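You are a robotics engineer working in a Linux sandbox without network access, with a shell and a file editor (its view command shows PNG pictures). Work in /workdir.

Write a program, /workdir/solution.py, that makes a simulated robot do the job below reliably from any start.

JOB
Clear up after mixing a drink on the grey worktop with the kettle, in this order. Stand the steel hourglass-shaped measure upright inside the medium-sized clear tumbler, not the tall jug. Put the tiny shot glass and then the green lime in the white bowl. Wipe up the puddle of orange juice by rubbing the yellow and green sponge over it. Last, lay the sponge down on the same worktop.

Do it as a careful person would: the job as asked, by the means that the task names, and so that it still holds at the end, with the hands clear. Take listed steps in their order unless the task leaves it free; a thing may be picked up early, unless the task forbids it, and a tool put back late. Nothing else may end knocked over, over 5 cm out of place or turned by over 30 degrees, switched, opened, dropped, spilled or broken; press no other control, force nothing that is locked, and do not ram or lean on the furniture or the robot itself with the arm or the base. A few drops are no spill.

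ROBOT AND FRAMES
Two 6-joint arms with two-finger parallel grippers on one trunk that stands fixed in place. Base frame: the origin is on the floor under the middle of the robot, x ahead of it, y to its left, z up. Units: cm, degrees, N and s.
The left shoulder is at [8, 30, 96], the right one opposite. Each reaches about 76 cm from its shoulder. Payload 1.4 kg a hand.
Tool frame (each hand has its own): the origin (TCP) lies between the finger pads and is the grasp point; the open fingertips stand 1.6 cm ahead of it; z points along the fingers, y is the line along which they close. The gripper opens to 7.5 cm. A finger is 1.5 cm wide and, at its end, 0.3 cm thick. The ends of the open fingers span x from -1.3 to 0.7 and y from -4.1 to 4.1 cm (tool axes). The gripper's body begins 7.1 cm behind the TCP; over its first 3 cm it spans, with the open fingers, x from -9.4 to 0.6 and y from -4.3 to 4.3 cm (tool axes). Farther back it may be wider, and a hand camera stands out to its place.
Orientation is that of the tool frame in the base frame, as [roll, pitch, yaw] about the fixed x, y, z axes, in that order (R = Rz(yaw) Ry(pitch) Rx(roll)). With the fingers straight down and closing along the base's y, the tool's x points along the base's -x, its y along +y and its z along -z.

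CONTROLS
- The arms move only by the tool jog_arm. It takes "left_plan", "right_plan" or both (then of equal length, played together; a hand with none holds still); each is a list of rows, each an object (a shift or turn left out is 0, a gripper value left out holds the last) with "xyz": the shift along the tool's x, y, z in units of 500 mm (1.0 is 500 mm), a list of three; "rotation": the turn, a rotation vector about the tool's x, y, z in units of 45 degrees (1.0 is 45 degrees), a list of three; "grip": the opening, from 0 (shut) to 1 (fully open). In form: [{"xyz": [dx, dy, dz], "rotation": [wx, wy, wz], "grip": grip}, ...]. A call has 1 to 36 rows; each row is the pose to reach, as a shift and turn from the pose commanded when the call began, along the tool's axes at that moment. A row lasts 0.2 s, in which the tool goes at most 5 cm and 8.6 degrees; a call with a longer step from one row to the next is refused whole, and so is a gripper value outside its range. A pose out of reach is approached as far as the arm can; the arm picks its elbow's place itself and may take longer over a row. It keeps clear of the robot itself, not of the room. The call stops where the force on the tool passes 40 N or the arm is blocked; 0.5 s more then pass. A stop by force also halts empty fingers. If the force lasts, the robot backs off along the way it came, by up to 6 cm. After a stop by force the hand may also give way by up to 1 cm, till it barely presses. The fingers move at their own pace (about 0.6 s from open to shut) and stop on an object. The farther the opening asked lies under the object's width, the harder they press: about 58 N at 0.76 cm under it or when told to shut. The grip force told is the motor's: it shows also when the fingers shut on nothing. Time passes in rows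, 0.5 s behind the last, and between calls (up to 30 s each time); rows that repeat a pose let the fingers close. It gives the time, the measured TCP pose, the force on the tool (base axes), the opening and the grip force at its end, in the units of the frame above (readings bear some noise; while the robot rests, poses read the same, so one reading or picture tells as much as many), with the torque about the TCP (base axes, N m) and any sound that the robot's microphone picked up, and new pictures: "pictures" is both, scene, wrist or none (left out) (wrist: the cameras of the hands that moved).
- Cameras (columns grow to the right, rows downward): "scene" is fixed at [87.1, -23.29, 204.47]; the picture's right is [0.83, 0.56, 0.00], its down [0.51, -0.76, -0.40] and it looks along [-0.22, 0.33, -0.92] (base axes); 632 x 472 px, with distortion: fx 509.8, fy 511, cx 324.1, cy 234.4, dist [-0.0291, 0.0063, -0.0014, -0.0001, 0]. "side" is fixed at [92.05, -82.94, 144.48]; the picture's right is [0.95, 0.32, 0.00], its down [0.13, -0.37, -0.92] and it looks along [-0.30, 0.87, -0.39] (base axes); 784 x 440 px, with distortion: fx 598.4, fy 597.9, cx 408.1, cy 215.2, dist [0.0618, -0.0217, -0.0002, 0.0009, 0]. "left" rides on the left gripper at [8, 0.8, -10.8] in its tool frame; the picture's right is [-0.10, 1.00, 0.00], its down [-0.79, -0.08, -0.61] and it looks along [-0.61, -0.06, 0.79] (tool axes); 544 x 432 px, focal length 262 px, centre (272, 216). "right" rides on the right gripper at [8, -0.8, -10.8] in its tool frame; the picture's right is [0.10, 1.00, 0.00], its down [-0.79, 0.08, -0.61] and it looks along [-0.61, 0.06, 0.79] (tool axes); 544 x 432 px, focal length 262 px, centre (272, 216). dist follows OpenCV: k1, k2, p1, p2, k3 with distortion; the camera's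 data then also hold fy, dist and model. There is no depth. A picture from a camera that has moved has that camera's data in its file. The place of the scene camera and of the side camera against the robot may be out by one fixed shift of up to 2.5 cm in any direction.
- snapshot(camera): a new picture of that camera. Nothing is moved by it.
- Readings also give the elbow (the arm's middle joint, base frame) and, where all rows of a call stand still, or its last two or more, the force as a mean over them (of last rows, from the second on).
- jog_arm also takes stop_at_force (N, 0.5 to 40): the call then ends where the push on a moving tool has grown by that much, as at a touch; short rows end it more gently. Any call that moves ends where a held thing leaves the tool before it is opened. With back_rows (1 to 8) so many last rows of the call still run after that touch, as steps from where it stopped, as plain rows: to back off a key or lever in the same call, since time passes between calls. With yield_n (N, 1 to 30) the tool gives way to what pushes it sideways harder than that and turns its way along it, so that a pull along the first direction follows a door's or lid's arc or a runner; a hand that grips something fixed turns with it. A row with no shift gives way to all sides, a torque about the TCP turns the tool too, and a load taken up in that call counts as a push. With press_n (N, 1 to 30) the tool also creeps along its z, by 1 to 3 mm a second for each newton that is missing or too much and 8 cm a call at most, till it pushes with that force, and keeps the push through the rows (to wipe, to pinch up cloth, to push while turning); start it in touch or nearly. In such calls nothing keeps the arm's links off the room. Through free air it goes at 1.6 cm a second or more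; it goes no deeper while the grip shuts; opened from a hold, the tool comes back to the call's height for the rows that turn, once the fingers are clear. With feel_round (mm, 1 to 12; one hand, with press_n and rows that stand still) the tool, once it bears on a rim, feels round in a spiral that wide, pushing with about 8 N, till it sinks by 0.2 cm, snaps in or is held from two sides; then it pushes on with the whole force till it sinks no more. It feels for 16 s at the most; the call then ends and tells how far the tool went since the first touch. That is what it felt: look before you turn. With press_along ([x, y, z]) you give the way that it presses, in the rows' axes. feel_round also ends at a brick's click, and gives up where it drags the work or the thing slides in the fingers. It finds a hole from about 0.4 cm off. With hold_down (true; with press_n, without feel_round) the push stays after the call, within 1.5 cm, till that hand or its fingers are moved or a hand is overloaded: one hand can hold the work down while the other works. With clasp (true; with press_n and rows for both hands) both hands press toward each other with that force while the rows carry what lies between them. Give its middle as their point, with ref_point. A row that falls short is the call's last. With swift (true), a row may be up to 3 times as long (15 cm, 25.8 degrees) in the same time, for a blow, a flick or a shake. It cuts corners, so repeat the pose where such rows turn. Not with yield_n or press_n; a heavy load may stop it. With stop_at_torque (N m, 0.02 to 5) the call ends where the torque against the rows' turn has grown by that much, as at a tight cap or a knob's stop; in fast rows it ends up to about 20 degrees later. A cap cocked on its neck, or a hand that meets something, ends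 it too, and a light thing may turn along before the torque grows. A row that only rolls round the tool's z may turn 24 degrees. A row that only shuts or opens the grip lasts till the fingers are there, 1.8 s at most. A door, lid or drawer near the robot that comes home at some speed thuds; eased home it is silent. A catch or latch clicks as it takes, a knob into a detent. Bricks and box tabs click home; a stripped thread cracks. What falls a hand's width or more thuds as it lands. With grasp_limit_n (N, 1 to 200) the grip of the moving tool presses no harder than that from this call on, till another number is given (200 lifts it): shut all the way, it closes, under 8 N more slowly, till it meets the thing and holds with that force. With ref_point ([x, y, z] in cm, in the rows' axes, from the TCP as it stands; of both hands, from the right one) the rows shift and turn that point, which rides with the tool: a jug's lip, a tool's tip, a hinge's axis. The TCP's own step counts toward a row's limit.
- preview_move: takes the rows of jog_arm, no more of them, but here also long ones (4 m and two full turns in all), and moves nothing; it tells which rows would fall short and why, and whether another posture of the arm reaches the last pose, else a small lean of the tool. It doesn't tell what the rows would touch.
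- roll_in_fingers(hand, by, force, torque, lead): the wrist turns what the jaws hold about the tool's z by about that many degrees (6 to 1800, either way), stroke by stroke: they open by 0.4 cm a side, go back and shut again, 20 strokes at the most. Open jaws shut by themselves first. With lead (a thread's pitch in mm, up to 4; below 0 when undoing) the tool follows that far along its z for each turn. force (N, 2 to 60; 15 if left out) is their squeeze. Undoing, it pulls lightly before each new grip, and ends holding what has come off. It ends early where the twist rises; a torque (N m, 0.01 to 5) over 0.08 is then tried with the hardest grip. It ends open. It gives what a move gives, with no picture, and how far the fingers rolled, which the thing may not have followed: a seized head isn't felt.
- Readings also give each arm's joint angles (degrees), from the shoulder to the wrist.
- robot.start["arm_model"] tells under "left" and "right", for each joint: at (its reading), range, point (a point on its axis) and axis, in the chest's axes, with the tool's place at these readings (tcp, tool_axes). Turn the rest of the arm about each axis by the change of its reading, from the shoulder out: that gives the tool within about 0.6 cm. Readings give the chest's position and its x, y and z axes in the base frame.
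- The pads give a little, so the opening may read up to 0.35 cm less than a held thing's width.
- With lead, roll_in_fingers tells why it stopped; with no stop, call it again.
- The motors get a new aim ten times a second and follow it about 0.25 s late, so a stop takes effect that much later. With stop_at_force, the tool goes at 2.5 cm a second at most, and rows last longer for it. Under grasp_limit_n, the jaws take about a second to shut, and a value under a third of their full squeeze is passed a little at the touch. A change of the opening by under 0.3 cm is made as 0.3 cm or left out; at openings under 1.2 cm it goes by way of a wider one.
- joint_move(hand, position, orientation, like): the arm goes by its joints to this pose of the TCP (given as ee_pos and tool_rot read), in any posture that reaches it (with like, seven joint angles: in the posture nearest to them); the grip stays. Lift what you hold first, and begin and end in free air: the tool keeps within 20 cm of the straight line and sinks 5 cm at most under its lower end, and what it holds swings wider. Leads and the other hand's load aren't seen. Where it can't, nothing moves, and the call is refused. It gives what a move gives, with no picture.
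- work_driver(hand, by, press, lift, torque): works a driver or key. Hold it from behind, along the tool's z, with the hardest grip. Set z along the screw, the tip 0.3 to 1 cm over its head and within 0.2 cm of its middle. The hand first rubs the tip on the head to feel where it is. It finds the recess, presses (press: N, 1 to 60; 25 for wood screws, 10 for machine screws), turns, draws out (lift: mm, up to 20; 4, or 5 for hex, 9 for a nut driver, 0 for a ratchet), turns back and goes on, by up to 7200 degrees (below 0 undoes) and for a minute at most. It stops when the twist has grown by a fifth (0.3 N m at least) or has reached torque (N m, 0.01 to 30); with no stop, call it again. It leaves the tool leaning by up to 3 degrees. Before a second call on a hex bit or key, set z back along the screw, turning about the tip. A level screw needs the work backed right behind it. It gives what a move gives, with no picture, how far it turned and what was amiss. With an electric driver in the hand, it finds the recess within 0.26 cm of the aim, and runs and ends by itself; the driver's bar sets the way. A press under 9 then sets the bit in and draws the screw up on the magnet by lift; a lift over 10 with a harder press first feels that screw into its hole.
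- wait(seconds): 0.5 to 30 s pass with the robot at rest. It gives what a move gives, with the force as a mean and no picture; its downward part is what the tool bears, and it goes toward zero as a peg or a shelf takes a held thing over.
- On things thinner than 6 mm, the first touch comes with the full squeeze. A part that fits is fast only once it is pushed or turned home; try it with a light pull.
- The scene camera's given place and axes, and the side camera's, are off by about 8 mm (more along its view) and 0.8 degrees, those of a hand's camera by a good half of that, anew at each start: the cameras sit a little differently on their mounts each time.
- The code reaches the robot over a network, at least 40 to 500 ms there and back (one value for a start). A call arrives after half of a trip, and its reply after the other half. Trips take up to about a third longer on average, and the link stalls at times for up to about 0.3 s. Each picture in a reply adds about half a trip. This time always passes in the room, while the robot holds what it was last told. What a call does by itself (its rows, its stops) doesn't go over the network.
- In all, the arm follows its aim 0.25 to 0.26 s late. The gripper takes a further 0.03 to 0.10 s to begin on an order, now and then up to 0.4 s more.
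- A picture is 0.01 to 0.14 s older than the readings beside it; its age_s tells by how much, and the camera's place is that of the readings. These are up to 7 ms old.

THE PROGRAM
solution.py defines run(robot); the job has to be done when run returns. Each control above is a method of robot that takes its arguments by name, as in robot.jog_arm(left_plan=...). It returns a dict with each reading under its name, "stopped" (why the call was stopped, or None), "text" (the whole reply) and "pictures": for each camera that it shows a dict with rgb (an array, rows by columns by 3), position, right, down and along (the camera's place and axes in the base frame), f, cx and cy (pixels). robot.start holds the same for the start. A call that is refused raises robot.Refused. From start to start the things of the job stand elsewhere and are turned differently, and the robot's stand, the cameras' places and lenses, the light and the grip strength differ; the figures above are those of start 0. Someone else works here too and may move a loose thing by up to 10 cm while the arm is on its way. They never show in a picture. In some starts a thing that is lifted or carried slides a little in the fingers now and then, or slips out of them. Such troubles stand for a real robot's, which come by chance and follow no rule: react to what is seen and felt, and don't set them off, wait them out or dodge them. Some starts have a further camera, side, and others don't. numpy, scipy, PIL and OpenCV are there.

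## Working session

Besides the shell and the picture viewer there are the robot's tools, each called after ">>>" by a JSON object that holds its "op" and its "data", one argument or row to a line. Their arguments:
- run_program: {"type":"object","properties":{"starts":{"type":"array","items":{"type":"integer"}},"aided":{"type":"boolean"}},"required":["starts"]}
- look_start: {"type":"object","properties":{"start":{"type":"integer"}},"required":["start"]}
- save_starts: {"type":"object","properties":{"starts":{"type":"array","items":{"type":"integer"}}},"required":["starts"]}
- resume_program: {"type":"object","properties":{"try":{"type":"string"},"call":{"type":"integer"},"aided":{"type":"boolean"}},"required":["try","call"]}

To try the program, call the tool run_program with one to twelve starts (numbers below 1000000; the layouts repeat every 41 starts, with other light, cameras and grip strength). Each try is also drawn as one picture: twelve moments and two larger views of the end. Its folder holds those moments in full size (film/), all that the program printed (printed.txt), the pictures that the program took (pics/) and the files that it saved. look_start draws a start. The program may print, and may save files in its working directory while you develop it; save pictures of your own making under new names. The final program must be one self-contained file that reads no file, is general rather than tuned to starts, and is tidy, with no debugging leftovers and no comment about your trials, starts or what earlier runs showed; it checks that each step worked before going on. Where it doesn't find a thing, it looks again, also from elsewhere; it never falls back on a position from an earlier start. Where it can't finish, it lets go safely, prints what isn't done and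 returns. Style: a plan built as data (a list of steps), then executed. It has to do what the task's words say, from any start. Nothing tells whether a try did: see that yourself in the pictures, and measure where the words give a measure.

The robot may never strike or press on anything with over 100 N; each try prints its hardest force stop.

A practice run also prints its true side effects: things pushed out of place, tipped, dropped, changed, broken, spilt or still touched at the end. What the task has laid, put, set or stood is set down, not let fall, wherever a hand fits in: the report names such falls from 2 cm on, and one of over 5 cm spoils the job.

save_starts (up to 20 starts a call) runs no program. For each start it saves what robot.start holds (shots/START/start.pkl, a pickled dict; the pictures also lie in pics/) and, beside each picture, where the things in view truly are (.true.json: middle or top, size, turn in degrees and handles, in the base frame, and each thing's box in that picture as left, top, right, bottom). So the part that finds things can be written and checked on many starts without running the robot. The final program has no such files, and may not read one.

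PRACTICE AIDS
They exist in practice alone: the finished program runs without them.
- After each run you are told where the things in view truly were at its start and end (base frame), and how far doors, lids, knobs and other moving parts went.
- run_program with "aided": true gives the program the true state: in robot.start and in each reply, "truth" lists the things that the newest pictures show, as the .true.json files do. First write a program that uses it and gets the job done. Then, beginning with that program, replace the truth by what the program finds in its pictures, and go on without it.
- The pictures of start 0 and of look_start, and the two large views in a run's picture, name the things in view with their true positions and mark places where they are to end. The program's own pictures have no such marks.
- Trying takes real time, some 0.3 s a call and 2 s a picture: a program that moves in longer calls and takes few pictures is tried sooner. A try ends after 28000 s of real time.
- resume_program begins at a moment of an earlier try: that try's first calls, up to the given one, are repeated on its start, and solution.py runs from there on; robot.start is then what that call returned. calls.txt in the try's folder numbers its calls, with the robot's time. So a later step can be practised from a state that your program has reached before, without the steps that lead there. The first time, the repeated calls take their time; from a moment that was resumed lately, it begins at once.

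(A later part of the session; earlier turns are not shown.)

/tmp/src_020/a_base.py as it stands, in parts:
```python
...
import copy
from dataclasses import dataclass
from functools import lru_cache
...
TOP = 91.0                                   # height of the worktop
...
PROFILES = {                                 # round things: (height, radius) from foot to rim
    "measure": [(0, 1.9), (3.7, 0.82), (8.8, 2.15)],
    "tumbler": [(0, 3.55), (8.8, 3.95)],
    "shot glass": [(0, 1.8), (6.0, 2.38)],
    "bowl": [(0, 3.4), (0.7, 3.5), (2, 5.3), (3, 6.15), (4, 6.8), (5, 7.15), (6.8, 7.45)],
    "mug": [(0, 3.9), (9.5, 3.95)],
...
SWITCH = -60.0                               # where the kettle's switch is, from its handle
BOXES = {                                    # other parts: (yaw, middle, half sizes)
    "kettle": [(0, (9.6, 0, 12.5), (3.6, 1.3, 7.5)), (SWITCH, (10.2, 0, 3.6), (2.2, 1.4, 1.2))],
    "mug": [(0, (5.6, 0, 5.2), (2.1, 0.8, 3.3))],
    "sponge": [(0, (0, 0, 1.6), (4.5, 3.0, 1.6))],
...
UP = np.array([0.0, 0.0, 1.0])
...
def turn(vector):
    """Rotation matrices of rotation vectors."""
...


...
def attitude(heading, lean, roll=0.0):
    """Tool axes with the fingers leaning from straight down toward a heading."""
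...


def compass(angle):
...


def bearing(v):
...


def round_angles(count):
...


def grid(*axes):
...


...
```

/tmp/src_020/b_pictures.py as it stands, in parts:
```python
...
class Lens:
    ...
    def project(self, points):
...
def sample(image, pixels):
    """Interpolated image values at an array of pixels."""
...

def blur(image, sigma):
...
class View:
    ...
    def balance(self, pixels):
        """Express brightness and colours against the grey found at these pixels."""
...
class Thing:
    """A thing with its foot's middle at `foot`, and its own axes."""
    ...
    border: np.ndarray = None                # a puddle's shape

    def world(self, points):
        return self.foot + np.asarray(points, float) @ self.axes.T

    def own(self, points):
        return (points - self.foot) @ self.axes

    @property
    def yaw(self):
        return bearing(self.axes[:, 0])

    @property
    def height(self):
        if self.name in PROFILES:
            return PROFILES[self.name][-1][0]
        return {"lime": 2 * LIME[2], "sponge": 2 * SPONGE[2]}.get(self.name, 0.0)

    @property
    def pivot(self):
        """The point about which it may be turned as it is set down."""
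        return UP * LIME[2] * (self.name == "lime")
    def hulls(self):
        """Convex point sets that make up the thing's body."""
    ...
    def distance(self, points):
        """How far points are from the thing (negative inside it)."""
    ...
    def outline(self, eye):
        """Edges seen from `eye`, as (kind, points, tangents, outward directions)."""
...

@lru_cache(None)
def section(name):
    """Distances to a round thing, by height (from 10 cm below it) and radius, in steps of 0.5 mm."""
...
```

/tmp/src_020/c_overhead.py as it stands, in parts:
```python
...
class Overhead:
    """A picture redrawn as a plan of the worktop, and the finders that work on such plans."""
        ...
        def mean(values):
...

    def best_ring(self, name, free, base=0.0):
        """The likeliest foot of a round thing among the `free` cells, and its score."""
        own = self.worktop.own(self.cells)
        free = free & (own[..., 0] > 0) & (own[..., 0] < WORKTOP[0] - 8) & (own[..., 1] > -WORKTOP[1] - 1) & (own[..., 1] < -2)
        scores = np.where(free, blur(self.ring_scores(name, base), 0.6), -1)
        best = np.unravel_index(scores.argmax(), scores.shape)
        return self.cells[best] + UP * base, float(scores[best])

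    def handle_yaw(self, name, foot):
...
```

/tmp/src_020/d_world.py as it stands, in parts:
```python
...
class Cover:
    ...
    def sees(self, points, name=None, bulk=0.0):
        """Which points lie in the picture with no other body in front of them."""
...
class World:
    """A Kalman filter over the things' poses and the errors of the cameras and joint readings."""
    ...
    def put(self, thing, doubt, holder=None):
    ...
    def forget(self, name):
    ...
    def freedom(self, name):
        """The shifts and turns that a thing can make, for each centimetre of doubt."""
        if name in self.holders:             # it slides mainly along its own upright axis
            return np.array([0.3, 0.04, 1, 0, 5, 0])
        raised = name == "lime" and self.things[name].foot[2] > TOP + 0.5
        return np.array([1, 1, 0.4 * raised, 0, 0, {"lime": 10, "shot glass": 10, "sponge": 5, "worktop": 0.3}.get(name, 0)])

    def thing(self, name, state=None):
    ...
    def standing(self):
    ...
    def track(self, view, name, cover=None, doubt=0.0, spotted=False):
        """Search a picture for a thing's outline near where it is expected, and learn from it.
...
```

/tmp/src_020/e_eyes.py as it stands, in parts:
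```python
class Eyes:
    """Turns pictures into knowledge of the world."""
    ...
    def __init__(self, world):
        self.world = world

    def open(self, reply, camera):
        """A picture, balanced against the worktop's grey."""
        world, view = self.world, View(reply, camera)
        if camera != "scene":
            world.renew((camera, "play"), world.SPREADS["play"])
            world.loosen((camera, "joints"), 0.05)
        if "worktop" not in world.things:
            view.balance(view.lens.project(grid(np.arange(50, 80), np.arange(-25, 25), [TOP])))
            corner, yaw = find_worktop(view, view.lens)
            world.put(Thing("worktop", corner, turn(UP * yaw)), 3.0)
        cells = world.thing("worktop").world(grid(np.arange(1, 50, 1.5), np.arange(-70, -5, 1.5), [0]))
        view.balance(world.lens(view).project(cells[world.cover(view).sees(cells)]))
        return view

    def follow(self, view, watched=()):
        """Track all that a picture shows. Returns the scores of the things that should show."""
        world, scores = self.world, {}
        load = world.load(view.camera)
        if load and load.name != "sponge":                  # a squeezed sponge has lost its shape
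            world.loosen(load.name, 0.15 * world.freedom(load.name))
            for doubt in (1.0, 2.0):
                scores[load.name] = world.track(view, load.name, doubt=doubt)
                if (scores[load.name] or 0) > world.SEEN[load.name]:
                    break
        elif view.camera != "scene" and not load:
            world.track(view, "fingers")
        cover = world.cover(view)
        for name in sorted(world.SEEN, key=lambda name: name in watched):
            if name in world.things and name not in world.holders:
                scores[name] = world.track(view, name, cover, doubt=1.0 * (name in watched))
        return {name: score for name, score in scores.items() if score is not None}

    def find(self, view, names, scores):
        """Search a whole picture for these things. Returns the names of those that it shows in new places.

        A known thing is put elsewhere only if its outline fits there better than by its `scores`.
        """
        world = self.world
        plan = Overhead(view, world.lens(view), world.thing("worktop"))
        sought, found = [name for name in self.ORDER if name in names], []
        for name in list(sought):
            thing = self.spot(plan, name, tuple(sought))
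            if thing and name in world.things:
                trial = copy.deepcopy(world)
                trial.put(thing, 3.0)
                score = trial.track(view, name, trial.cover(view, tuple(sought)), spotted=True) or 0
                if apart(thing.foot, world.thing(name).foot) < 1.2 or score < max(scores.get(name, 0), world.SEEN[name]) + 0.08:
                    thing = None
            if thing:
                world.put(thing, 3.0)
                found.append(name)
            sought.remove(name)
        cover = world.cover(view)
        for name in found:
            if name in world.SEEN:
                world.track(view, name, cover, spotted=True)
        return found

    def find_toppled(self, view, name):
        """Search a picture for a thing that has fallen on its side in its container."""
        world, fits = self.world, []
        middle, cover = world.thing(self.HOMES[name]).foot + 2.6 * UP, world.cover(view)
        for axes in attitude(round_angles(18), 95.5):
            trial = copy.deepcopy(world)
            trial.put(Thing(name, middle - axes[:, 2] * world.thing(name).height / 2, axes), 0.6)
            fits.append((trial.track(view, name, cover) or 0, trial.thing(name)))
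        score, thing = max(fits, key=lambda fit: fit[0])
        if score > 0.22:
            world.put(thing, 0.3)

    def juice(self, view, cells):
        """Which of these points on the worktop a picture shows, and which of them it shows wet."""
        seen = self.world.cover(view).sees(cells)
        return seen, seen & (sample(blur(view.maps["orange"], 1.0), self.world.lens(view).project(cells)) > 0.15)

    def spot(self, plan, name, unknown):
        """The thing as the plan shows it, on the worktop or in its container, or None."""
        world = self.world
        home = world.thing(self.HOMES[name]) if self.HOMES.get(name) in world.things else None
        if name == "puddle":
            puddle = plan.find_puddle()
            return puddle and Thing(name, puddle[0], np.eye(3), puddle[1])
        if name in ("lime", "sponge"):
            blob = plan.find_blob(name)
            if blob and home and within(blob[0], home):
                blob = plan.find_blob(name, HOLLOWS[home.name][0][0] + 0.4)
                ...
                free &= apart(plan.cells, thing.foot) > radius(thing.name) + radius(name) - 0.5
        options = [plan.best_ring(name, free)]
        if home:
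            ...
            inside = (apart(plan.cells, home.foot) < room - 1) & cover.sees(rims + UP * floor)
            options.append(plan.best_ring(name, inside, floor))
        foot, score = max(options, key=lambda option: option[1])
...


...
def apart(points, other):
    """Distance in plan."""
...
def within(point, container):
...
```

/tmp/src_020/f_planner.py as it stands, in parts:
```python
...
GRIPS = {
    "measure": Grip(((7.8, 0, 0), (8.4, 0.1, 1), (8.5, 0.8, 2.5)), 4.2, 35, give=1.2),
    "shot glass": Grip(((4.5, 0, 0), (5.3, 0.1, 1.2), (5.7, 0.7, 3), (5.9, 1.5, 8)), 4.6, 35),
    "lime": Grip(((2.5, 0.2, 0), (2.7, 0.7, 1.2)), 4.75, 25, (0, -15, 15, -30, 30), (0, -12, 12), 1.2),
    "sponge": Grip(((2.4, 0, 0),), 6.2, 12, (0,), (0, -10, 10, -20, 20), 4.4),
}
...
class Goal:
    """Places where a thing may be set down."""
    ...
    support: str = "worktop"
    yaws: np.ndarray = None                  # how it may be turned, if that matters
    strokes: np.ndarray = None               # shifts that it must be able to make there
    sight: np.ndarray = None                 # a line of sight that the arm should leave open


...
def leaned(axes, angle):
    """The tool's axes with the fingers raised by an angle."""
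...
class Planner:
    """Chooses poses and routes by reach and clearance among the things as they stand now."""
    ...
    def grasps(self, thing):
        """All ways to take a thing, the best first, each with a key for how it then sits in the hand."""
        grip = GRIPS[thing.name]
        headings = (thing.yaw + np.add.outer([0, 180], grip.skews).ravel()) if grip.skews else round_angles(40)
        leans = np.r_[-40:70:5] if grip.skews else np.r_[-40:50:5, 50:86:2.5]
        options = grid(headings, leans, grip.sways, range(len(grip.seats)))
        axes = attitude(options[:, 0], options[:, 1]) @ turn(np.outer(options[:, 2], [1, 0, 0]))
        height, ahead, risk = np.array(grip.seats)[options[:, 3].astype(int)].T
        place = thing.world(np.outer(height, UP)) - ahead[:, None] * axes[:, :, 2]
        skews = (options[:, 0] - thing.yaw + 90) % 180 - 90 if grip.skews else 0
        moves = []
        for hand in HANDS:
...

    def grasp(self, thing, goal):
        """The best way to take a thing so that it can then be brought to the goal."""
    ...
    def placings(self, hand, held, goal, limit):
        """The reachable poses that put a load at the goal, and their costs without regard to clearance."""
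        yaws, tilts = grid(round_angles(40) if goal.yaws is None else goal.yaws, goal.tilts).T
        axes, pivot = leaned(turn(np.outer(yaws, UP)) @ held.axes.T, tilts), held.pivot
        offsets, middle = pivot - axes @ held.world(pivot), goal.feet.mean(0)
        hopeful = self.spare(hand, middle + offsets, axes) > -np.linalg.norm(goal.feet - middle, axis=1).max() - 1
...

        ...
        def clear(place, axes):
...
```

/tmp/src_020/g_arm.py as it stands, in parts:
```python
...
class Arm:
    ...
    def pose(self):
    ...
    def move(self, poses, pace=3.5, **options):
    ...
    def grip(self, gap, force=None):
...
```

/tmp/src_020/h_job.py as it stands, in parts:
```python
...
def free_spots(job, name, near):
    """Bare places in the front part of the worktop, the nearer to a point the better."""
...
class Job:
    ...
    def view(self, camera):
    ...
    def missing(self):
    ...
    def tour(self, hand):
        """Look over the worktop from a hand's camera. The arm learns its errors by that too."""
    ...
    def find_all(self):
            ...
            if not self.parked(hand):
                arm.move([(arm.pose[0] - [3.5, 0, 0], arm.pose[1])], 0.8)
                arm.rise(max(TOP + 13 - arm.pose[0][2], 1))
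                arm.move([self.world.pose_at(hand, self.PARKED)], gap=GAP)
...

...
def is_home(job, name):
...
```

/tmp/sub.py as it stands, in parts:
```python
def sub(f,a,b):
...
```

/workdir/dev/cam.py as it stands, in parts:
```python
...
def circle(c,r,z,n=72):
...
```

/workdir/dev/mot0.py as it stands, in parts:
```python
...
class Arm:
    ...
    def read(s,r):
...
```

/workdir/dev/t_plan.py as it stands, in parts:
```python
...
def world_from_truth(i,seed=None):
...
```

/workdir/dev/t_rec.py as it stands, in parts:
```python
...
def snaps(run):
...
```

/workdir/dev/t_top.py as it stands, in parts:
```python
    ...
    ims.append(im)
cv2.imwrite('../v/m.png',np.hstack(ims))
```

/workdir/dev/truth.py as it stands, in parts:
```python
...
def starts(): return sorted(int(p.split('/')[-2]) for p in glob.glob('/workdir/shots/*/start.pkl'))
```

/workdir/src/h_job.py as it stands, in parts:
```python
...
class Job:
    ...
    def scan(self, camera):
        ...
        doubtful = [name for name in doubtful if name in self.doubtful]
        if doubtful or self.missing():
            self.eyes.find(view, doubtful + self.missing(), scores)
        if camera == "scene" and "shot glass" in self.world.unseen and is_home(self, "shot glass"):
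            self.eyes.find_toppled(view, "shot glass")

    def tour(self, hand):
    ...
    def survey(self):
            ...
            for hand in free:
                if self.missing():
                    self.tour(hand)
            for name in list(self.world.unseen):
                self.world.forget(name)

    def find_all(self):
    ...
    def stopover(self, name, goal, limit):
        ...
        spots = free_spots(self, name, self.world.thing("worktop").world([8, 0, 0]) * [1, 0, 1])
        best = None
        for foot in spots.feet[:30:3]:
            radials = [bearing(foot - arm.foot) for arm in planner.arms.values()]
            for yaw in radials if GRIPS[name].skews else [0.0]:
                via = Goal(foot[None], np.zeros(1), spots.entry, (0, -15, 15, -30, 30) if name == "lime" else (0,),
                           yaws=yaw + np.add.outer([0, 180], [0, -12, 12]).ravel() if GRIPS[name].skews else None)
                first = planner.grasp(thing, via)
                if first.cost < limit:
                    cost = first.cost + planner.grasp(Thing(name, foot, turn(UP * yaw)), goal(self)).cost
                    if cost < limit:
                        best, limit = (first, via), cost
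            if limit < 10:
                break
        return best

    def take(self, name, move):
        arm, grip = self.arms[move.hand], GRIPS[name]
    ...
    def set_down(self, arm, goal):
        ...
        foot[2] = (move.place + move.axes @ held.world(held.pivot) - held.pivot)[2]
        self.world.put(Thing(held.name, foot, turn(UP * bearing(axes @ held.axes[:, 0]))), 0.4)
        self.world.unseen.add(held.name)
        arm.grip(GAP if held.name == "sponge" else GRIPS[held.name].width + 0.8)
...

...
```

View /workdir/v/m.png

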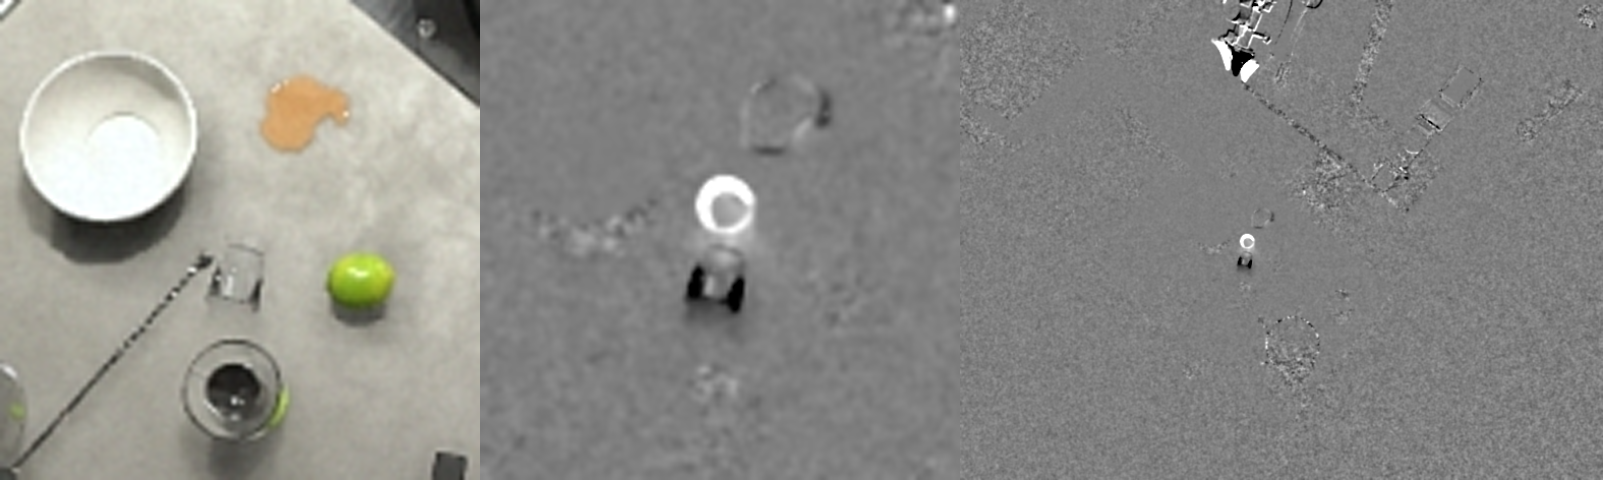

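```bash
cd /tmp; python3 - <<'E'
from sub import sub
# first move
sub('h_job.py','''                arm.move([(arm.pose[0] - [3.5, 0, 0], arm.pose[1])], 0.8)
''','''                place, axes = arm.pose      # off whatever it rests on, then out from under whatever leans on it
                arm.move([(place + shift, axes) for shift in ([0, 0, 2], [-3.5, 0, 2])], 0.7)
''')
# spout
sub('a_base.py','''    "kettle": [(0, (9.6, 0, 12.5), (3.6, 1.3, 7.5)), (SWITCH, (10.2, 0, 3.6), (2.2, 1.4, 1.2))],
''','''    "kettle": [(0, (9.6, 0, 12.5), (3.6, 1.3, 7.5)), (180, (6.8, 0, 19.5), (1.8, 1.8, 1.8)),
               (SWITCH, (10.2, 0, 3.6), (2.2, 1.4, 1.2))],
''')
# grasps in the thing's own frame
sub('f_planner.py','''        headings = (thing.yaw + np.add.outer([0, 180], grip.skews).ravel()) if grip.skews else round_angles(40)
        leans = np.r_[-40:70:5] if grip.skews else np.r_[-40:50:5, 50:86:2.5]
        options = grid(headings, leans, grip.sways, range(len(grip.seats)))
        axes = attitude(options[:, 0], options[:, 1]) @ turn(np.outer(options[:, 2], [1, 0, 0]))
        height, ahead, risk = np.array(grip.seats)[options[:, 3].astype(int)].T
        place = thing.world(np.outer(height, UP)) - ahead[:, None] * axes[:, :, 2]
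        skews = (options[:, 0] - thing.yaw + 90) % 180 - 90 if grip.skews else 0
''','''        headings = np.add.outer([0, 180], grip.skews).ravel() if grip.skews else round_angles(40)
        leans = np.r_[-40:70:5] if grip.skews else np.r_[-150:-25:5, 30:155:5] if thing.lying else np.r_[-40:50:5, 50:86:2.5]
        options = grid(headings, leans, grip.sways, range(len(grip.seats)))
        axes = thing.axes @ attitude(options[:, 0], options[:, 1]) @ turn(np.outer(options[:, 2], [1, 0, 0]))
        height, ahead, risk = np.array(grip.seats)[options[:, 3].astype(int)].T
        place = thing.world(np.outer(height, UP)) - ahead[:, None] * axes[:, :, 2]
        skews = (options[:, 0] + 90) % 180 - 90 if grip.skews else 0
''')
sub('b_pictures.py','''    @property
    def height(self):''','''    @property
    def lying(self):
        return self.axes[2, 2] < 0.5

    @property
    def height(self):''')
E
cd /workdir/dev; cat > t_lying.py <<'E'
from t_plan import *
name=sys.argv[1]; tally={'grasp':0,'upright':0,'n':0}
for i in [int(a) for a in sys.argv[2:]] or starts():
    g=np.random.default_rng(i); out=[]
    for rep in range(3):
        J=world_from_truth(i); W=J.world; a=W.thing(name).foot; b=W.thing(Eyes.HOMES[name]).foot; H=W.thing(name).height
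        W.forget(name)
        for _ in range(100):
            m=a+(b-a)*g.random()*0.7+np.r_[g.normal(size=2)*3.5,0]+UP*2.07; ax=attitude(g.random()*360,95.5 if name!='measure' else 91.6)
            T=Thing(name,m-ax[:,2]*H/2,ax)
            if Planner(W).distance(np.vstack(T.hulls())+UP*.4).min()>0.1 and W.thing('worktop').own(m)[0]>3: break
        W.put(T,0.1); P=Planner(W,name); G=P.grasps(T); tally['n']+=1
        d=min(apart(m,k.foot) for k in W.kinematics.values())
        if not G: out.append(f'd{d:.0f} none'); continue
        tally['grasp']+=1
        goal=in_tumbler if name=='measure' else (lambda J: Goal(W.thing('bowl').foot+UP*.9+1.7*compass(round_angles(8)),np.zeros(8),TOP+8.8,(0,-4,4),'bowl'))
        mv=P.grasp(T,goal(J)); s=None
        if not mv.hand:
            s=P.grasp(T,free_spots(J,name,m))
        ok=mv.hand or s.hand; tally['upright']+=bool(ok)
        out.append(f'd{d:.0f} y{T.yaw:.0f} g{G[0][0].cost:.0f} '+(f'direct {mv.cost:.0f}' if mv.hand else f'via {s.cost:.0f}'))
    print(i,' | '.join(out),flush=True)
print(tally)
E
export MALLOC_TRIM_THRESHOLD_=2000000000 MALLOC_MMAP_THRESHOLD_=2000000000; (timeout 500 python3 t_lying.py measure 1 2 3 4 5 6 7 8 9 10 11 12 > /tmp/ly_m.txt 2>&1 &); time timeout 500 python3 t_lying.py "shot glass" 1 2 3 4 5 6 7 8 9 10 11 12 13 14 15 16 17 18 19 20; cat /tmp/ly_m.txt
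```

```text
1 d56 none | d54 y147 g3 via 7 | d54 none
2 d62 y33 g2 via inf | d65 y20 g13 via inf | d59 y54 g12 via inf
3 d46 y-150 g1 direct 11 | d57 y58 g10 direct 15 | d69 none
4 d60 y29 g6 via inf | d63 y63 g13 via inf | d63 none
5 d65 y16 g11 via inf | d69 none | d71 none
6 d61 none | d54 y-77 g2 direct 13 | d61 y156 g1 direct 14
7 d60 y81 g11 via 18 | d54 y-64 g8 via inf | d57 y100 g7 via 18
8 d56 y-76 g3 direct 10 | d62 y93 g11 via 12 | d57 y142 g1 via 4
9 d66 none | d71 none | d64 none
10 d64 none | d62 y122 g12 direct 15 | d62 none
11 d52 y10 g1 via inf | d47 y47 g2 direct 10 | d50 y-176 g1 via 4
12 d65 y65 g17 via inf | d57 y41 g7 via 20 | d63 y163 g1 direct 11
13 d46 y94 g2 direct 8 | d55 y1 g1 via inf | d57 y-67 g11 via inf
14 d60 y-102 g11 via inf | d49 y23 g5 via inf | d65 y-177 g13 via 15
15 d56 y124 g4 direct 10 | d55 y-40 g4 via inf | d62 y-20 g3 via inf
16 d62 y125 g4 via 7 | d59 y-71 g4 via 21 | d54 y-111 g6 direct 10
17 d54 y59 g12 via inf | d52 y-175 g3 direct 9 | d52 y-125 g4 direct 10
18 d63 y30 g2 via inf | d65 none | d65 y3 g17 via inf
19 d62 y22 g2 via inf | d53 y-166 g1 direct 10 | d61 y157 g3 direct 12
20 d62 y-172 g6 direct 12 | d57 none | d55 y-69 g7 via inf
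{'grasp': 46, 'upright': 26, 'n': 60}
1 d49 y-18 g4 via inf | d47 y147 g2 direct 8 | d47 y-166 g3 direct 8
2 d41 y33 g1 via inf | d40 y54 g2 via 7 | d41 y-132 g1 direct 4
3 d39 none | d53 none | d39 y105 g3 direct 19
4 d42 y29 g1 direct 8 | d41 y63 g2 direct 6 | d39 y48 g2 direct 6
5 d56 y16 g1 via inf | d65 none | d55 y22 g3 via inf
6 d39 y156 g1 direct 9 | d47 none | d40 y-166 g2 direct 9
7 d38 y-64 g2 via inf | d38 y-161 g1 direct 7 | d40 none
8 d45 y-76 g2 via 6 | d60 none | d46 y93 g2 via 6
9 d67 none | d61 y-29 g3 via inf | d62 none
10 d40 y-57 g4 via inf | d39 y122 g2 direct 8 | d43 none
11 d48 y10 g1 via inf | d41 y47 g2 via 8 | d47 y-176 g1 via 5
12 d41 y41 g2 via inf | d51 y-165 g4 direct 11 | d44 y163 g1 direct 9
{'grasp': 27, 'upright': 18, 'n': 36}
real	1m16.598s
user	1m16.226s
sys	0m0.167s
```

```bash
cd /tmp; python3 - <<'E'
from sub import sub
sub('b_pictures.py','''@lru_cache(None)
def section(name):''','''def toppled(name, point, yaw):
    """A round thing on its side, its middle over a point of what it lies on and its rim toward `yaw`."""
    (_, foot), (height, rim) = PROFILES[name][0], PROFILES[name][-1]
    axes = attitude(yaw, 90 + np.degrees(np.arctan2(rim - foot, height)))
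    return Thing(name, point + UP * (foot + rim) / 2 - axes[:, 2] * height / 2, axes)


@lru_cache(None)
def section(name):''')
sub('b_pictures.py','''    @property
    def yaw(self):
        return bearing(self.axes[:, 0])

''','')
sub('c_overhead.py','''    def best_ring(self, name, free, base=0.0):
        """The likeliest foot of a round thing among the `free` cells, and its score."""
''','''    def best_ring(self, name, free, shunned, base=0.0):
        """The likeliest foot of a round thing among the `free` cells, and its score."""
''')
sub('c_overhead.py','''        best = np.unravel_index(scores.argmax(), scores.shape)
        return self.cells[best] + UP * base, float(scores[best])
''','''        for foot in shunned:
            scores[apart(self.cells, foot) < 3] -= 0.25
        best = np.unravel_index(scores.argmax(), scores.shape)
        return self.cells[best] + UP * base, float(scores[best])

    def changes(self, earlier, free, count):
        """The `free` cells, some way apart, whose brightness differs most from an earlier picture's."""
        change = abs(blur(sample(self.view.maps["light"] - earlier, self.lens.project(self.cells + 2 * UP)), 4)) * free
        for _ in range(count):
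            cell = self.cells[np.unravel_index(change.argmax(), change.shape)]
            change[apart(self.cells, cell) < 3] = 0
            yield cell
''')
sub('d_world.py','''{"lime": 10, "shot glass": 10, "sponge": 5, "worktop": 0.3}.get(name, 0)])''',
 '''{"sponge": 5, "worktop": 0.3, "puddle": 0}.get(name, 10)])''')
sub('e_eyes.py','''        self.world = world

''','''        self.world = world
        self.first = None                    # the brightness of the first overhead picture
        self.guessed = set()                 # round things that no hand camera has borne out yet
        self.shunned = {name: [] for name in self.FOUND}      # where they were guessed to be in vain

''')
sub('e_eyes.py','''        view.balance(world.lens(view).project(cells[world.cover(view).sees(cells)]))
''','''        view.balance(world.lens(view).project(cells[world.cover(view).sees(cells)]))
        if self.first is None:
            self.first = view.maps["light"]
''')
sub('e_eyes.py','''        return {name: score for name, score in scores.items() if score is not None}
''','''        scores = {name: score for name, score in scores.items() if score is not None}
        if view.camera != "scene":
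            self.guessed -= {name for name, score in scores.items() if score > 0.35}
        return scores
''')
s=open('/workdir/src/e_eyes.py').read()
a=s.index('    def find(self'); b=s.index('    def juice(')
s=s[:a]+'''    def find(self, view, names, scores):
        """Search a whole picture for these things. Returns the scores of those that it shows in new places.

        A known thing is put elsewhere only if its outline fits there better than by its `scores`.
        """
        world = self.world
        plan = Overhead(view, world.lens(view), world.thing("worktop"))
        sought, found = [name for name in self.ORDER if name in names], []
        for name in list(sought):
            thing = self.spot(plan, name, tuple(sought))
            if thing and name in world.things:
                score = self.try_out(view, thing, 3.0, world.cover(view, tuple(sought)), spotted=True)[0]
                if apart(thing.foot, world.thing(name).foot) < 1.2 or score < max(scores.get(name, 0), world.SEEN[name]) + 0.08:
                    thing = None
            if thing:
                self.guess(thing, 3.0)
                found.append(name)
            sought.remove(name)
        cover = world.cover(view)
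        return {name: world.track(view, name, cover, spotted=True) or 0 for name in found if name in world.SEEN}

    def find_toppled(self, view, name, least):
        """Search the overhead picture for a thing on its side: in the bowl, and where most has changed."""
        world, cover = self.world, self.world.cover(view, (name,))
        plan = Overhead(view, world.lens(view), world.thing("worktop"))
        free = cover.sees(plan.cells + 2 * UP)
        for thing in world.standing():
            if thing.name not in (name, "worktop", "puddle"):
                free &= thing.distance(plan.cells + UP) > 1.5
        points = list(plan.changes(self.first, free, 3)) + [world.thing("bowl").foot + 0.5 * UP] * ("bowl" in world.things)
        score, thing = max((self.try_out(view, toppled(name, point, yaw), 0.7, cover)
                            for point in points for yaw in round_angles(18)), key=lambda fit: fit[0])
        if score > max(least + 0.05, 0.22):
            self.guess(thing, 0.4)

    def try_out(self, view, thing, doubt, cover, **options):
        """How well a picture would show a thing near this pose, and its pose then. Nothing is learnt."""
        trial = copy.deepcopy(self.world)
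        trial.put(thing, doubt)
        return trial.track(view, thing.name, cover, **options) or 0, trial.thing(thing.name)

    def guess(self, thing, doubt):
        self.world.put(thing, doubt)
        home = self.HOMES.get(thing.name)
        at_home = home in self.world.things and within(thing.world(UP * thing.height / 2), self.world.thing(home))
        if thing.name in self.FOUND and thing.name in World.SEEN and not at_home:
            self.guessed.add(thing.name)

    def drop_guesses(self):
        """Give up the finds that no hand camera has borne out, but only once at any place."""
        for name in self.guessed & set(self.world.things):
            foot = self.world.thing(name).foot
            if all(apart(foot, other) > 3 for other in self.shunned[name]):
                self.shunned[name].append(foot)
                self.world.forget(name)
        self.guessed.clear()

'''+s[b:]
s=s.replace('plan.best_ring(name, free)]','plan.best_ring(name, free, self.shunned[name])]').replace('plan.best_ring(name, inside, floor)','plan.best_ring(name, inside, [], floor)')
open('/workdir/src/e_eyes.py','w').write(s)

sub('f_planner.py','''    yaws: np.ndarray = None                  # how it may be turned, if that matters
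''','''    axes: np.ndarray = None                  # its own axes there, if they matter
    spins: np.ndarray = None                 # the turns about its upright axis that are as good
''')
sub('f_planner.py','''        yaws, tilts = grid(round_angles(40) if goal.yaws is None else goal.yaws, goal.tilts).T
        axes, pivot = leaned(turn(np.outer(yaws, UP)) @ held.axes.T, tilts), held.pivot
''','''        spins, tilts = grid(goal.spins, goal.tilts).T
        axes, pivot = leaned(goal.axes @ turn(np.outer(spins, UP)) @ held.axes.T, tilts), held.pivot
''')
sub('f_planner.py','''    axes: np.ndarray = None                  # its own axes there, if they matter
    spins: np.ndarray = None                 # the turns about its upright axis that are as good
''','''    axes: np.ndarray = field(default_factory=lambda: np.eye(3))      # its own axes there
    spins: tuple = tuple(round_angles(40))   # the turns about its upright axis that are as good
''')
sub('a_base.py','from dataclasses import dataclass','from dataclasses import dataclass, field')
sub('h_job.py','''        if doubtful or self.missing():
            self.eyes.find(view, doubtful + self.missing(), scores)
        if camera == "scene" and "shot glass" in self.world.unseen and is_home(self, "shot glass"):
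            self.eyes.find_toppled(view, "shot glass")
''','''        sought = doubtful + self.missing()
        if sought:
            scores.update(self.eyes.find(view, sought, scores))
        for name in ("measure", "shot glass"):
            if camera == "scene" and name in sought and scores.get(name, 0) < 0.5:
                self.eyes.find_toppled(view, name, scores.get(name, 0))
''')
sub('h_job.py','''                if self.missing():
                    self.tour(hand)
            for name in list(self.world.unseen):
                self.world.forget(name)
''','''                if self.missing() or self.eyes.guessed:
                    self.tour(hand)
            self.eyes.drop_guesses()
            for name in list(self.world.unseen):
                self.world.forget(name)
''')
s=open('/workdir/src/h_job.py').read()
a=s.index('        best = None\n        for foot in spots.feet[:30:3]'); b=s.index('            if limit < 10:')
s=s[:a]+'''        best = None
        for foot in spots.feet[:30:3]:
            radials = [bearing(foot - arm.foot) for arm in planner.arms.values()]
            rests = [Thing(name, foot, turn(UP * yaw)) for yaw in (radials if GRIPS[name].skews else [0.0])]
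            if thing.lying:                  # it can be raised once its rim points to the robot
                rests += [toppled(name, foot, np.mean(radials) + yaw) for yaw in (110, 145, 180, 215, 250)]
            for rest in rests:
                via = Goal(rest.foot[None], np.zeros(1), spots.entry, (0, -15, 15, -30, 30) if name == "lime" else (0,), axes=rest.axes)
                if GRIPS[name].skews:
                    via.spins = (0, -12, 12, 180, 168, 192)
                first = planner.grasp(thing, via)
                if first.cost < limit:
                    cost = first.cost + planner.grasp(rest, goal(self)).cost
                    if cost < limit:
                        best, limit = (first, via), cost
'''+s[b:]
s=s.replace('''        self.world.put(Thing(held.name, foot, turn(UP * bearing(axes @ held.axes[:, 0]))), 0.4)
''','''        rest = goal(self).axes
        self.world.put(Thing(held.name, foot, rest @ turn(UP * bearing(rest.T @ axes @ held.axes[:, 0]))), 0.4)
''')
s=s.replace("if limit < 10:","if limit < 10 + 10 * thing.lying:")
open('/workdir/src/h_job.py','w').write(s)
E
cd /workdir; grep -n "\.yaw\b\|yaws" src/*.py dev/z_debug.py dev/t_plan.py | cut -c1-150; cd dev; cat > t_top2.py <<'E'
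from t_rec import *
ims=[]
for run,n0,n,name in [a.split(':') for a in sys.argv[1:]]:
    S={s['n']:s for s in snaps(run) if s['n'] in (int(n0),int(n))}; s=S[int(n)]; W=s['world'](); v=s['view'](W)
    E=Eyes(W); E.first=S[int(n0)]['view'](S[int(n0)]['world']()).maps['light']; W.forget(name)
    _t=E.try_out; L=[]
    def t(*a,**k): r=_t(*a,**k); L.append((r[0],a[1].world(UP*a[1].height/2))); return r
    E.try_out=t; t0=time.time(); E.find_toppled(v,name,0)
    for k in range(0,len(L),18): print(L[k][1].round(1),[int(x[0]*100) for x in L[k:k+18]])
    print(time.time()-t0)
    if name not in W.things: continue
    T=W.thing(name); m=T.world(UP*T.height/2); print(m, bearing(T.axes[:,2]))
    for s2 in [s]+[x for x in snaps(run) if x['n']>s['n'] and x['camera']!='scene'][:4]:
        W2=s2['world'](); v2=s2['view'](W2); W2.put(T,0.4); sc=W2.track(v2,name,W2.cover(v2)); T2=W2.thing(name); print(s2['n'],sc,T2.world(UP*T.height/2),bearing(T2.axes[:,2]))
        lens=W2.lens(v2); c=lens.project(m).astype(int); R=35
        im=np.ascontiguousarray(v2.reply['pictures'][v2.camera]['rgb'][...,::-1]); k=350/(2*R); im=cv2.warpAffine(im,np.array([[k,0,-(c[0]-R)*k],[0,k,-(c[1]-R)*k]]),(350,350),flags=cv2.INTER_CUBIC)
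        for e in T2.outline(lens.place):
            for p in (lens.project(e[1])-c+R)*k: cv2.circle(im,tuple(int(x) for x in p),1,(0,0,255),-1)
        ims.append(im)
cv2.imwrite('../v/m.png',np.hstack(ims))
E
python3 t_top2.py "020_start128:1:19:shot glass"
```

```text
src/c_overhead.py:81:        yaws = round_angles(72)
src/c_overhead.py:84:        pixels = self.lens.project(np.stack([foot + compass(yaws + a) * r + UP * z for a, r, z in spots], 1))
src/c_overhead.py:90:        return yaws[(values - 0.7 * beside).mean(1).argmax()]
[58.7 30.6 93.1] [3, 10, 5, 0, 0, -5, 2, 11, 12, 18, 16, 14, -1, 7, 3, -1, 9, 0]
[62.4 32.7 93.1] [2, -5, 6, 1, 2, 7, 9, 1, 11, 9, -6, 1, 3, 5, 6, 0, 3, 4]
[64.6  5.4 93.1] [4, 3, 5, 2, 8, 0, -2, 0, -4, 11, -5, 12, 1, 5, 10, -4, -3, 1]
[68.7 -5.1 93.6] [-7, -10, 3, 10, 7, 7, 9, 3, -7, 11, -1, -10, -8, -4, -2, -23, -11, -6]
1.6578404903411865Traceback (most recent call last):
  File "/workdir/dev/t_top2.py", line 20, in <module>
    cv2.imwrite('../v/m.png',np.hstack(ims))
                             ~~~~~~~~~^^^^^
    return _nx.concatenate(arrs, 1, dtype=dtype, casting=casting)
           ~~~~~~~~~~~~~~~^^^^^^^^^^^^^^^^^^^^^^^^^^^^^^^^^^^^^^^
ValueError: need at least one array to concatenate
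```

View /workdir/v/m.png

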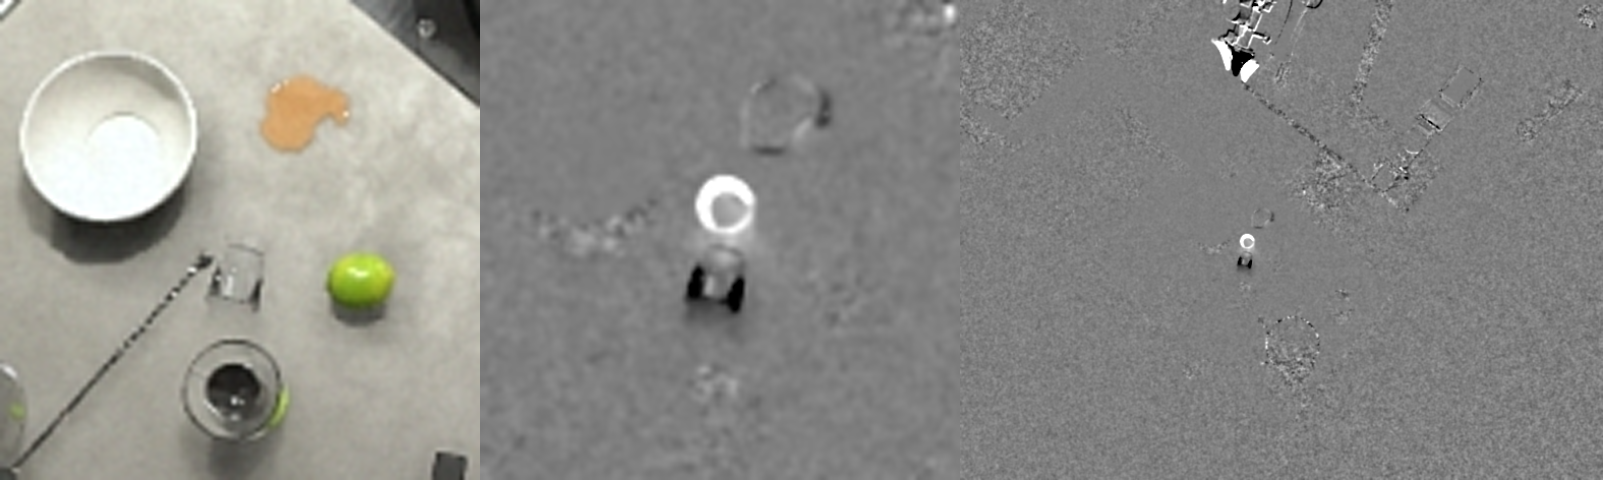

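```bash
cd /tmp; python3 - <<'E'
from sub import sub
sub('c_overhead.py','''    def changes(self, earlier, free, count):
        """The `free` cells, some way apart, whose brightness differs most from an earlier picture's."""
        change = abs(blur(sample(self.view.maps["light"] - earlier, self.lens.project(self.cells + 2 * UP)), 4)) * free
''','''    def darkened(self, earlier, free, count):
        """The `free` cells, some way apart, that have darkened most since an earlier picture."""
        change = blur(sample(earlier - self.view.maps["light"], self.lens.project(self.cells + 2 * UP)), 5) * free
''')
sub('e_eyes.py','plan.changes(self.first','plan.darkened(self.first')
sub('e_eyes.py','in the bowl, and where most has changed.','in the bowl, and where it has darkened.')
E
cd /workdir/dev; python3 t_top2.py "020_start128:1:19:shot glass"
```

```text
[82.  20.5 93.1] [19, 30, 22, 13, 5, 26, 29, 49, 20, 20, 31, 29, 29, 22, 35, 31, 45, 23]
[71.1 12.7 93.1] [20, 23, 22, 16, -1, 17, 17, 11, 12, 17, 30, 12, 15, 21, 17, 12, 33, 22]
[79.7 22.5 93.1] [13, 27, 17, 0, 13, 11, 26, 35, 19, 16, 29, 33, 16, 18, 9, 33, 35, 15]
[68.7 -5.1 93.6] [-7, -10, 3, 10, 7, 7, 9, 3, -7, 11, -1, -10, -8, -4, -2, -23, -11, -6]
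1.5636875629425049
[81.52 21.63 93.09] 135.6365249188947
19 0.4171324372291565 [81.47 21.67 93.09] 137.72867852460394
21 0.04931776970624924 [81.52 21.63 93.09] 135.6365249188947
23 -0.05367331579327583 [81.52 21.63 93.09] 135.6365249188947
25 None [81.52 21.63 93.09] 135.6365249188947
27 None [81.52 21.63 93.09] 135.6365249188947
```

View /workdir/v/m.png

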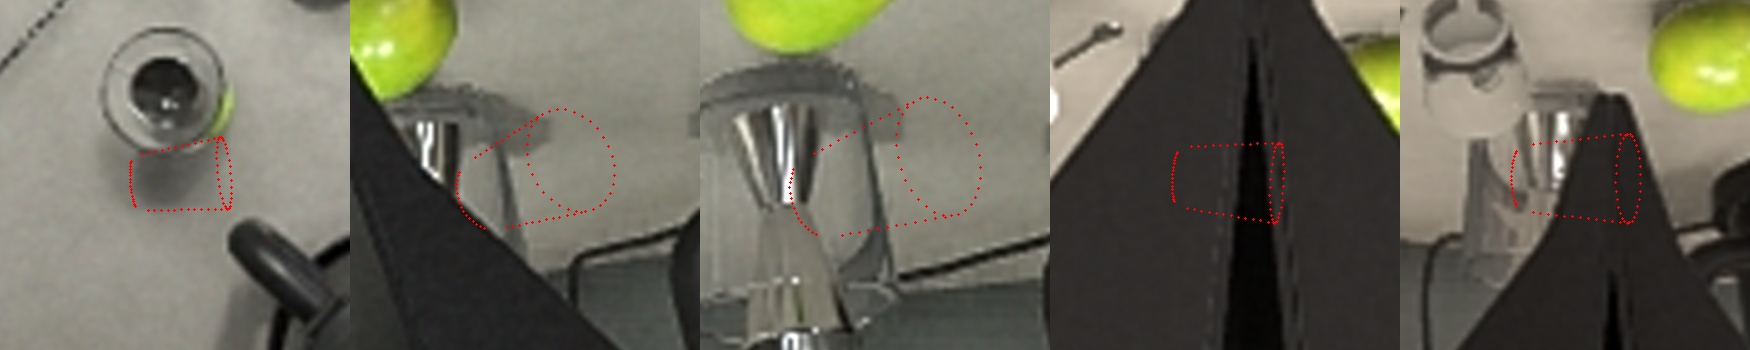

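```bash
cd /tmp; python3 - <<'E'
from sub import sub
s=open('/workdir/src/e_eyes.py').read()
a=s.index('    def find_toppled('); b=s.index('    def guess(')
s=s[:a]+'''    def find_toppled(self, name, views, earlier):
        """Search pictures for a thing on its side: in the bowl, and where the first has darkened since `earlier`."""
        world, covers = self.world, [self.world.cover(view) for view in views]
        plan = Overhead(views[0], world.lens(views[0]), world.thing("worktop"))
        free = covers[0].sees(plan.cells + 2 * UP)
        for thing in world.standing():
            if thing.name not in ("worktop", "puddle"):
                free &= thing.distance(plan.cells + UP) > 1.0
        points = list(plan.darkened(earlier, free, 2)) + [world.thing("bowl").foot + 0.5 * UP]
        score, thing = max((self.try_out(toppled(name, point, yaw), 0.7, views, covers)
                            for point in points for yaw in round_angles(18)), key=lambda fit: fit[0])
        if score > 0.25:
            world.put(thing, 0.3)

    def try_out(self, thing, doubt, views, covers, **options):
        """The sum of the scores that pictures would give a thing near this pose, and its pose then."""
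        trial = copy.deepcopy(self.world)
        trial.put(thing, doubt)
        score = sum(trial.track(view, thing.name, cover, **options) or 0 for view, cover in zip(views, covers))
        return score, trial.thing(thing.name)

'''+s[b:]
s=s.replace("self.try_out(view, thing, 3.0, world.cover(view, tuple(sought)), spotted=True)[0]","self.try_out(thing, 3.0, [view], [world.cover(view, tuple(sought))], spotted=True)[0]")
s=s.replace('''        self.first = None                    # the brightness of the first overhead picture
''','').replace('''        if self.first is None:
            self.first = view.maps["light"]
''','')
s=s.replace('''        return {name: world.track(view, name, cover, spotted=True) or 0 for name in found if name in world.SEEN}
''','''        for name in found:
            if name in world.SEEN:
                world.track(view, name, cover, spotted=True)
        return found
''').replace("Returns the scores of those that it shows in new places","Returns the names of those that it shows in new places")
open('/workdir/src/e_eyes.py','w').write(s)
sub('c_overhead.py','sample(earlier - self.view.maps["light"]','sample(earlier.maps["light"] - self.view.maps["light"]')
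E
cd /workdir/dev; cat > t_top2.py <<'E'
from t_rec import *
rows=[]
for run,n0,ns,name in [a.split(':') for a in sys.argv[1:]]:
    ns=[int(x) for x in ns.split(',')]
    S={s['n']:s for s in snaps(run) if s['n'] in [int(n0)]+ns}; W=S[ns[-1]]['world'](); W.forget(name); V=[S[n]['view'](W) for n in ns]
    E=Eyes(W); early=S[int(n0)]['view'](S[int(n0)]['world']())
    _t=E.try_out; L=[]
    def t(*a,**k): r=_t(*a,**k); L.append((r[0],a[0].world(UP*a[0].height/2))); return r
    E.try_out=t; t0=time.time(); E.find_toppled(name,V,early)
    for k in range(0,len(L),18): print(L[k][1].round(1),[int(x[0]*100) for x in L[k:k+18]])
    print(time.time()-t0)
    if name not in W.things: continue
    T=W.thing(name); m=T.world(UP*T.height/2); print(m, bearing(T.axes[:,2])); ims=[]
    for v2 in V:
        W2=copy.deepcopy(W); sc=W2.track(v2,name,W2.cover(v2)); T2=W2.thing(name); print(v2.camera,sc,T2.world(UP*T.height/2),bearing(T2.axes[:,2]))
        lens=W2.lens(v2); c=lens.project(m).astype(int); R=40
        im=np.ascontiguousarray(v2.reply['pictures'][v2.camera]['rgb'][...,::-1]); k=300/(2*R); im=cv2.warpAffine(im,np.array([[k,0,-(c[0]-R)*k],[0,k,-(c[1]-R)*k]]),(300,300),flags=cv2.INTER_CUBIC)
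        for e in T2.outline(lens.place):
            for p in (lens.project(e[1])-c+R)*k: cv2.circle(im,tuple(int(x) for x in p),1,(0,0,255),-1)
        ims.append(im)
    rows.append(np.hstack(ims+[ims[0]*0]*(5-len(ims))))
cv2.imwrite('../v/m.png',np.vstack(rows))
E
python3 t_top2.py "020_start128:15:19,21,23,25,27:shot glass"
```

```text
[71.1 12.7 93.1] [58, 131, 168, 105, 47, 101, 43, 61, 80, 153, 134, 117, 96, 97, 91, 87, 33, 91]
[72.3 10.  93.1] [81, 139, 144, 54, 78, 112, 104, 112, 144, 111, 127, 110, 102, 39, 89, 70, 2, 79]
[68.7 -5.1 93.6] [1, 2, 13, 64, 65, 46, 88, 103, 84, 11, 36, 20, 66, 81, 33, 13, 25, 24]
11.96495771408081
[70.45 10.91 93.09] 28.021874445748814
scene 0.24296334385871887 [70.45 10.91 93.09] 28.021874445748814
left 0.3517768681049347 [70.38 10.54 93.09] 22.958775006533333
left 0.4237572252750397 [70.13 10.73 93.09] 30.510080010692697
right None [70.45 10.91 93.09] 28.021874445748814
right 0.5610555410385132 [70.31 10.77 93.09] 28.43951966944141
```

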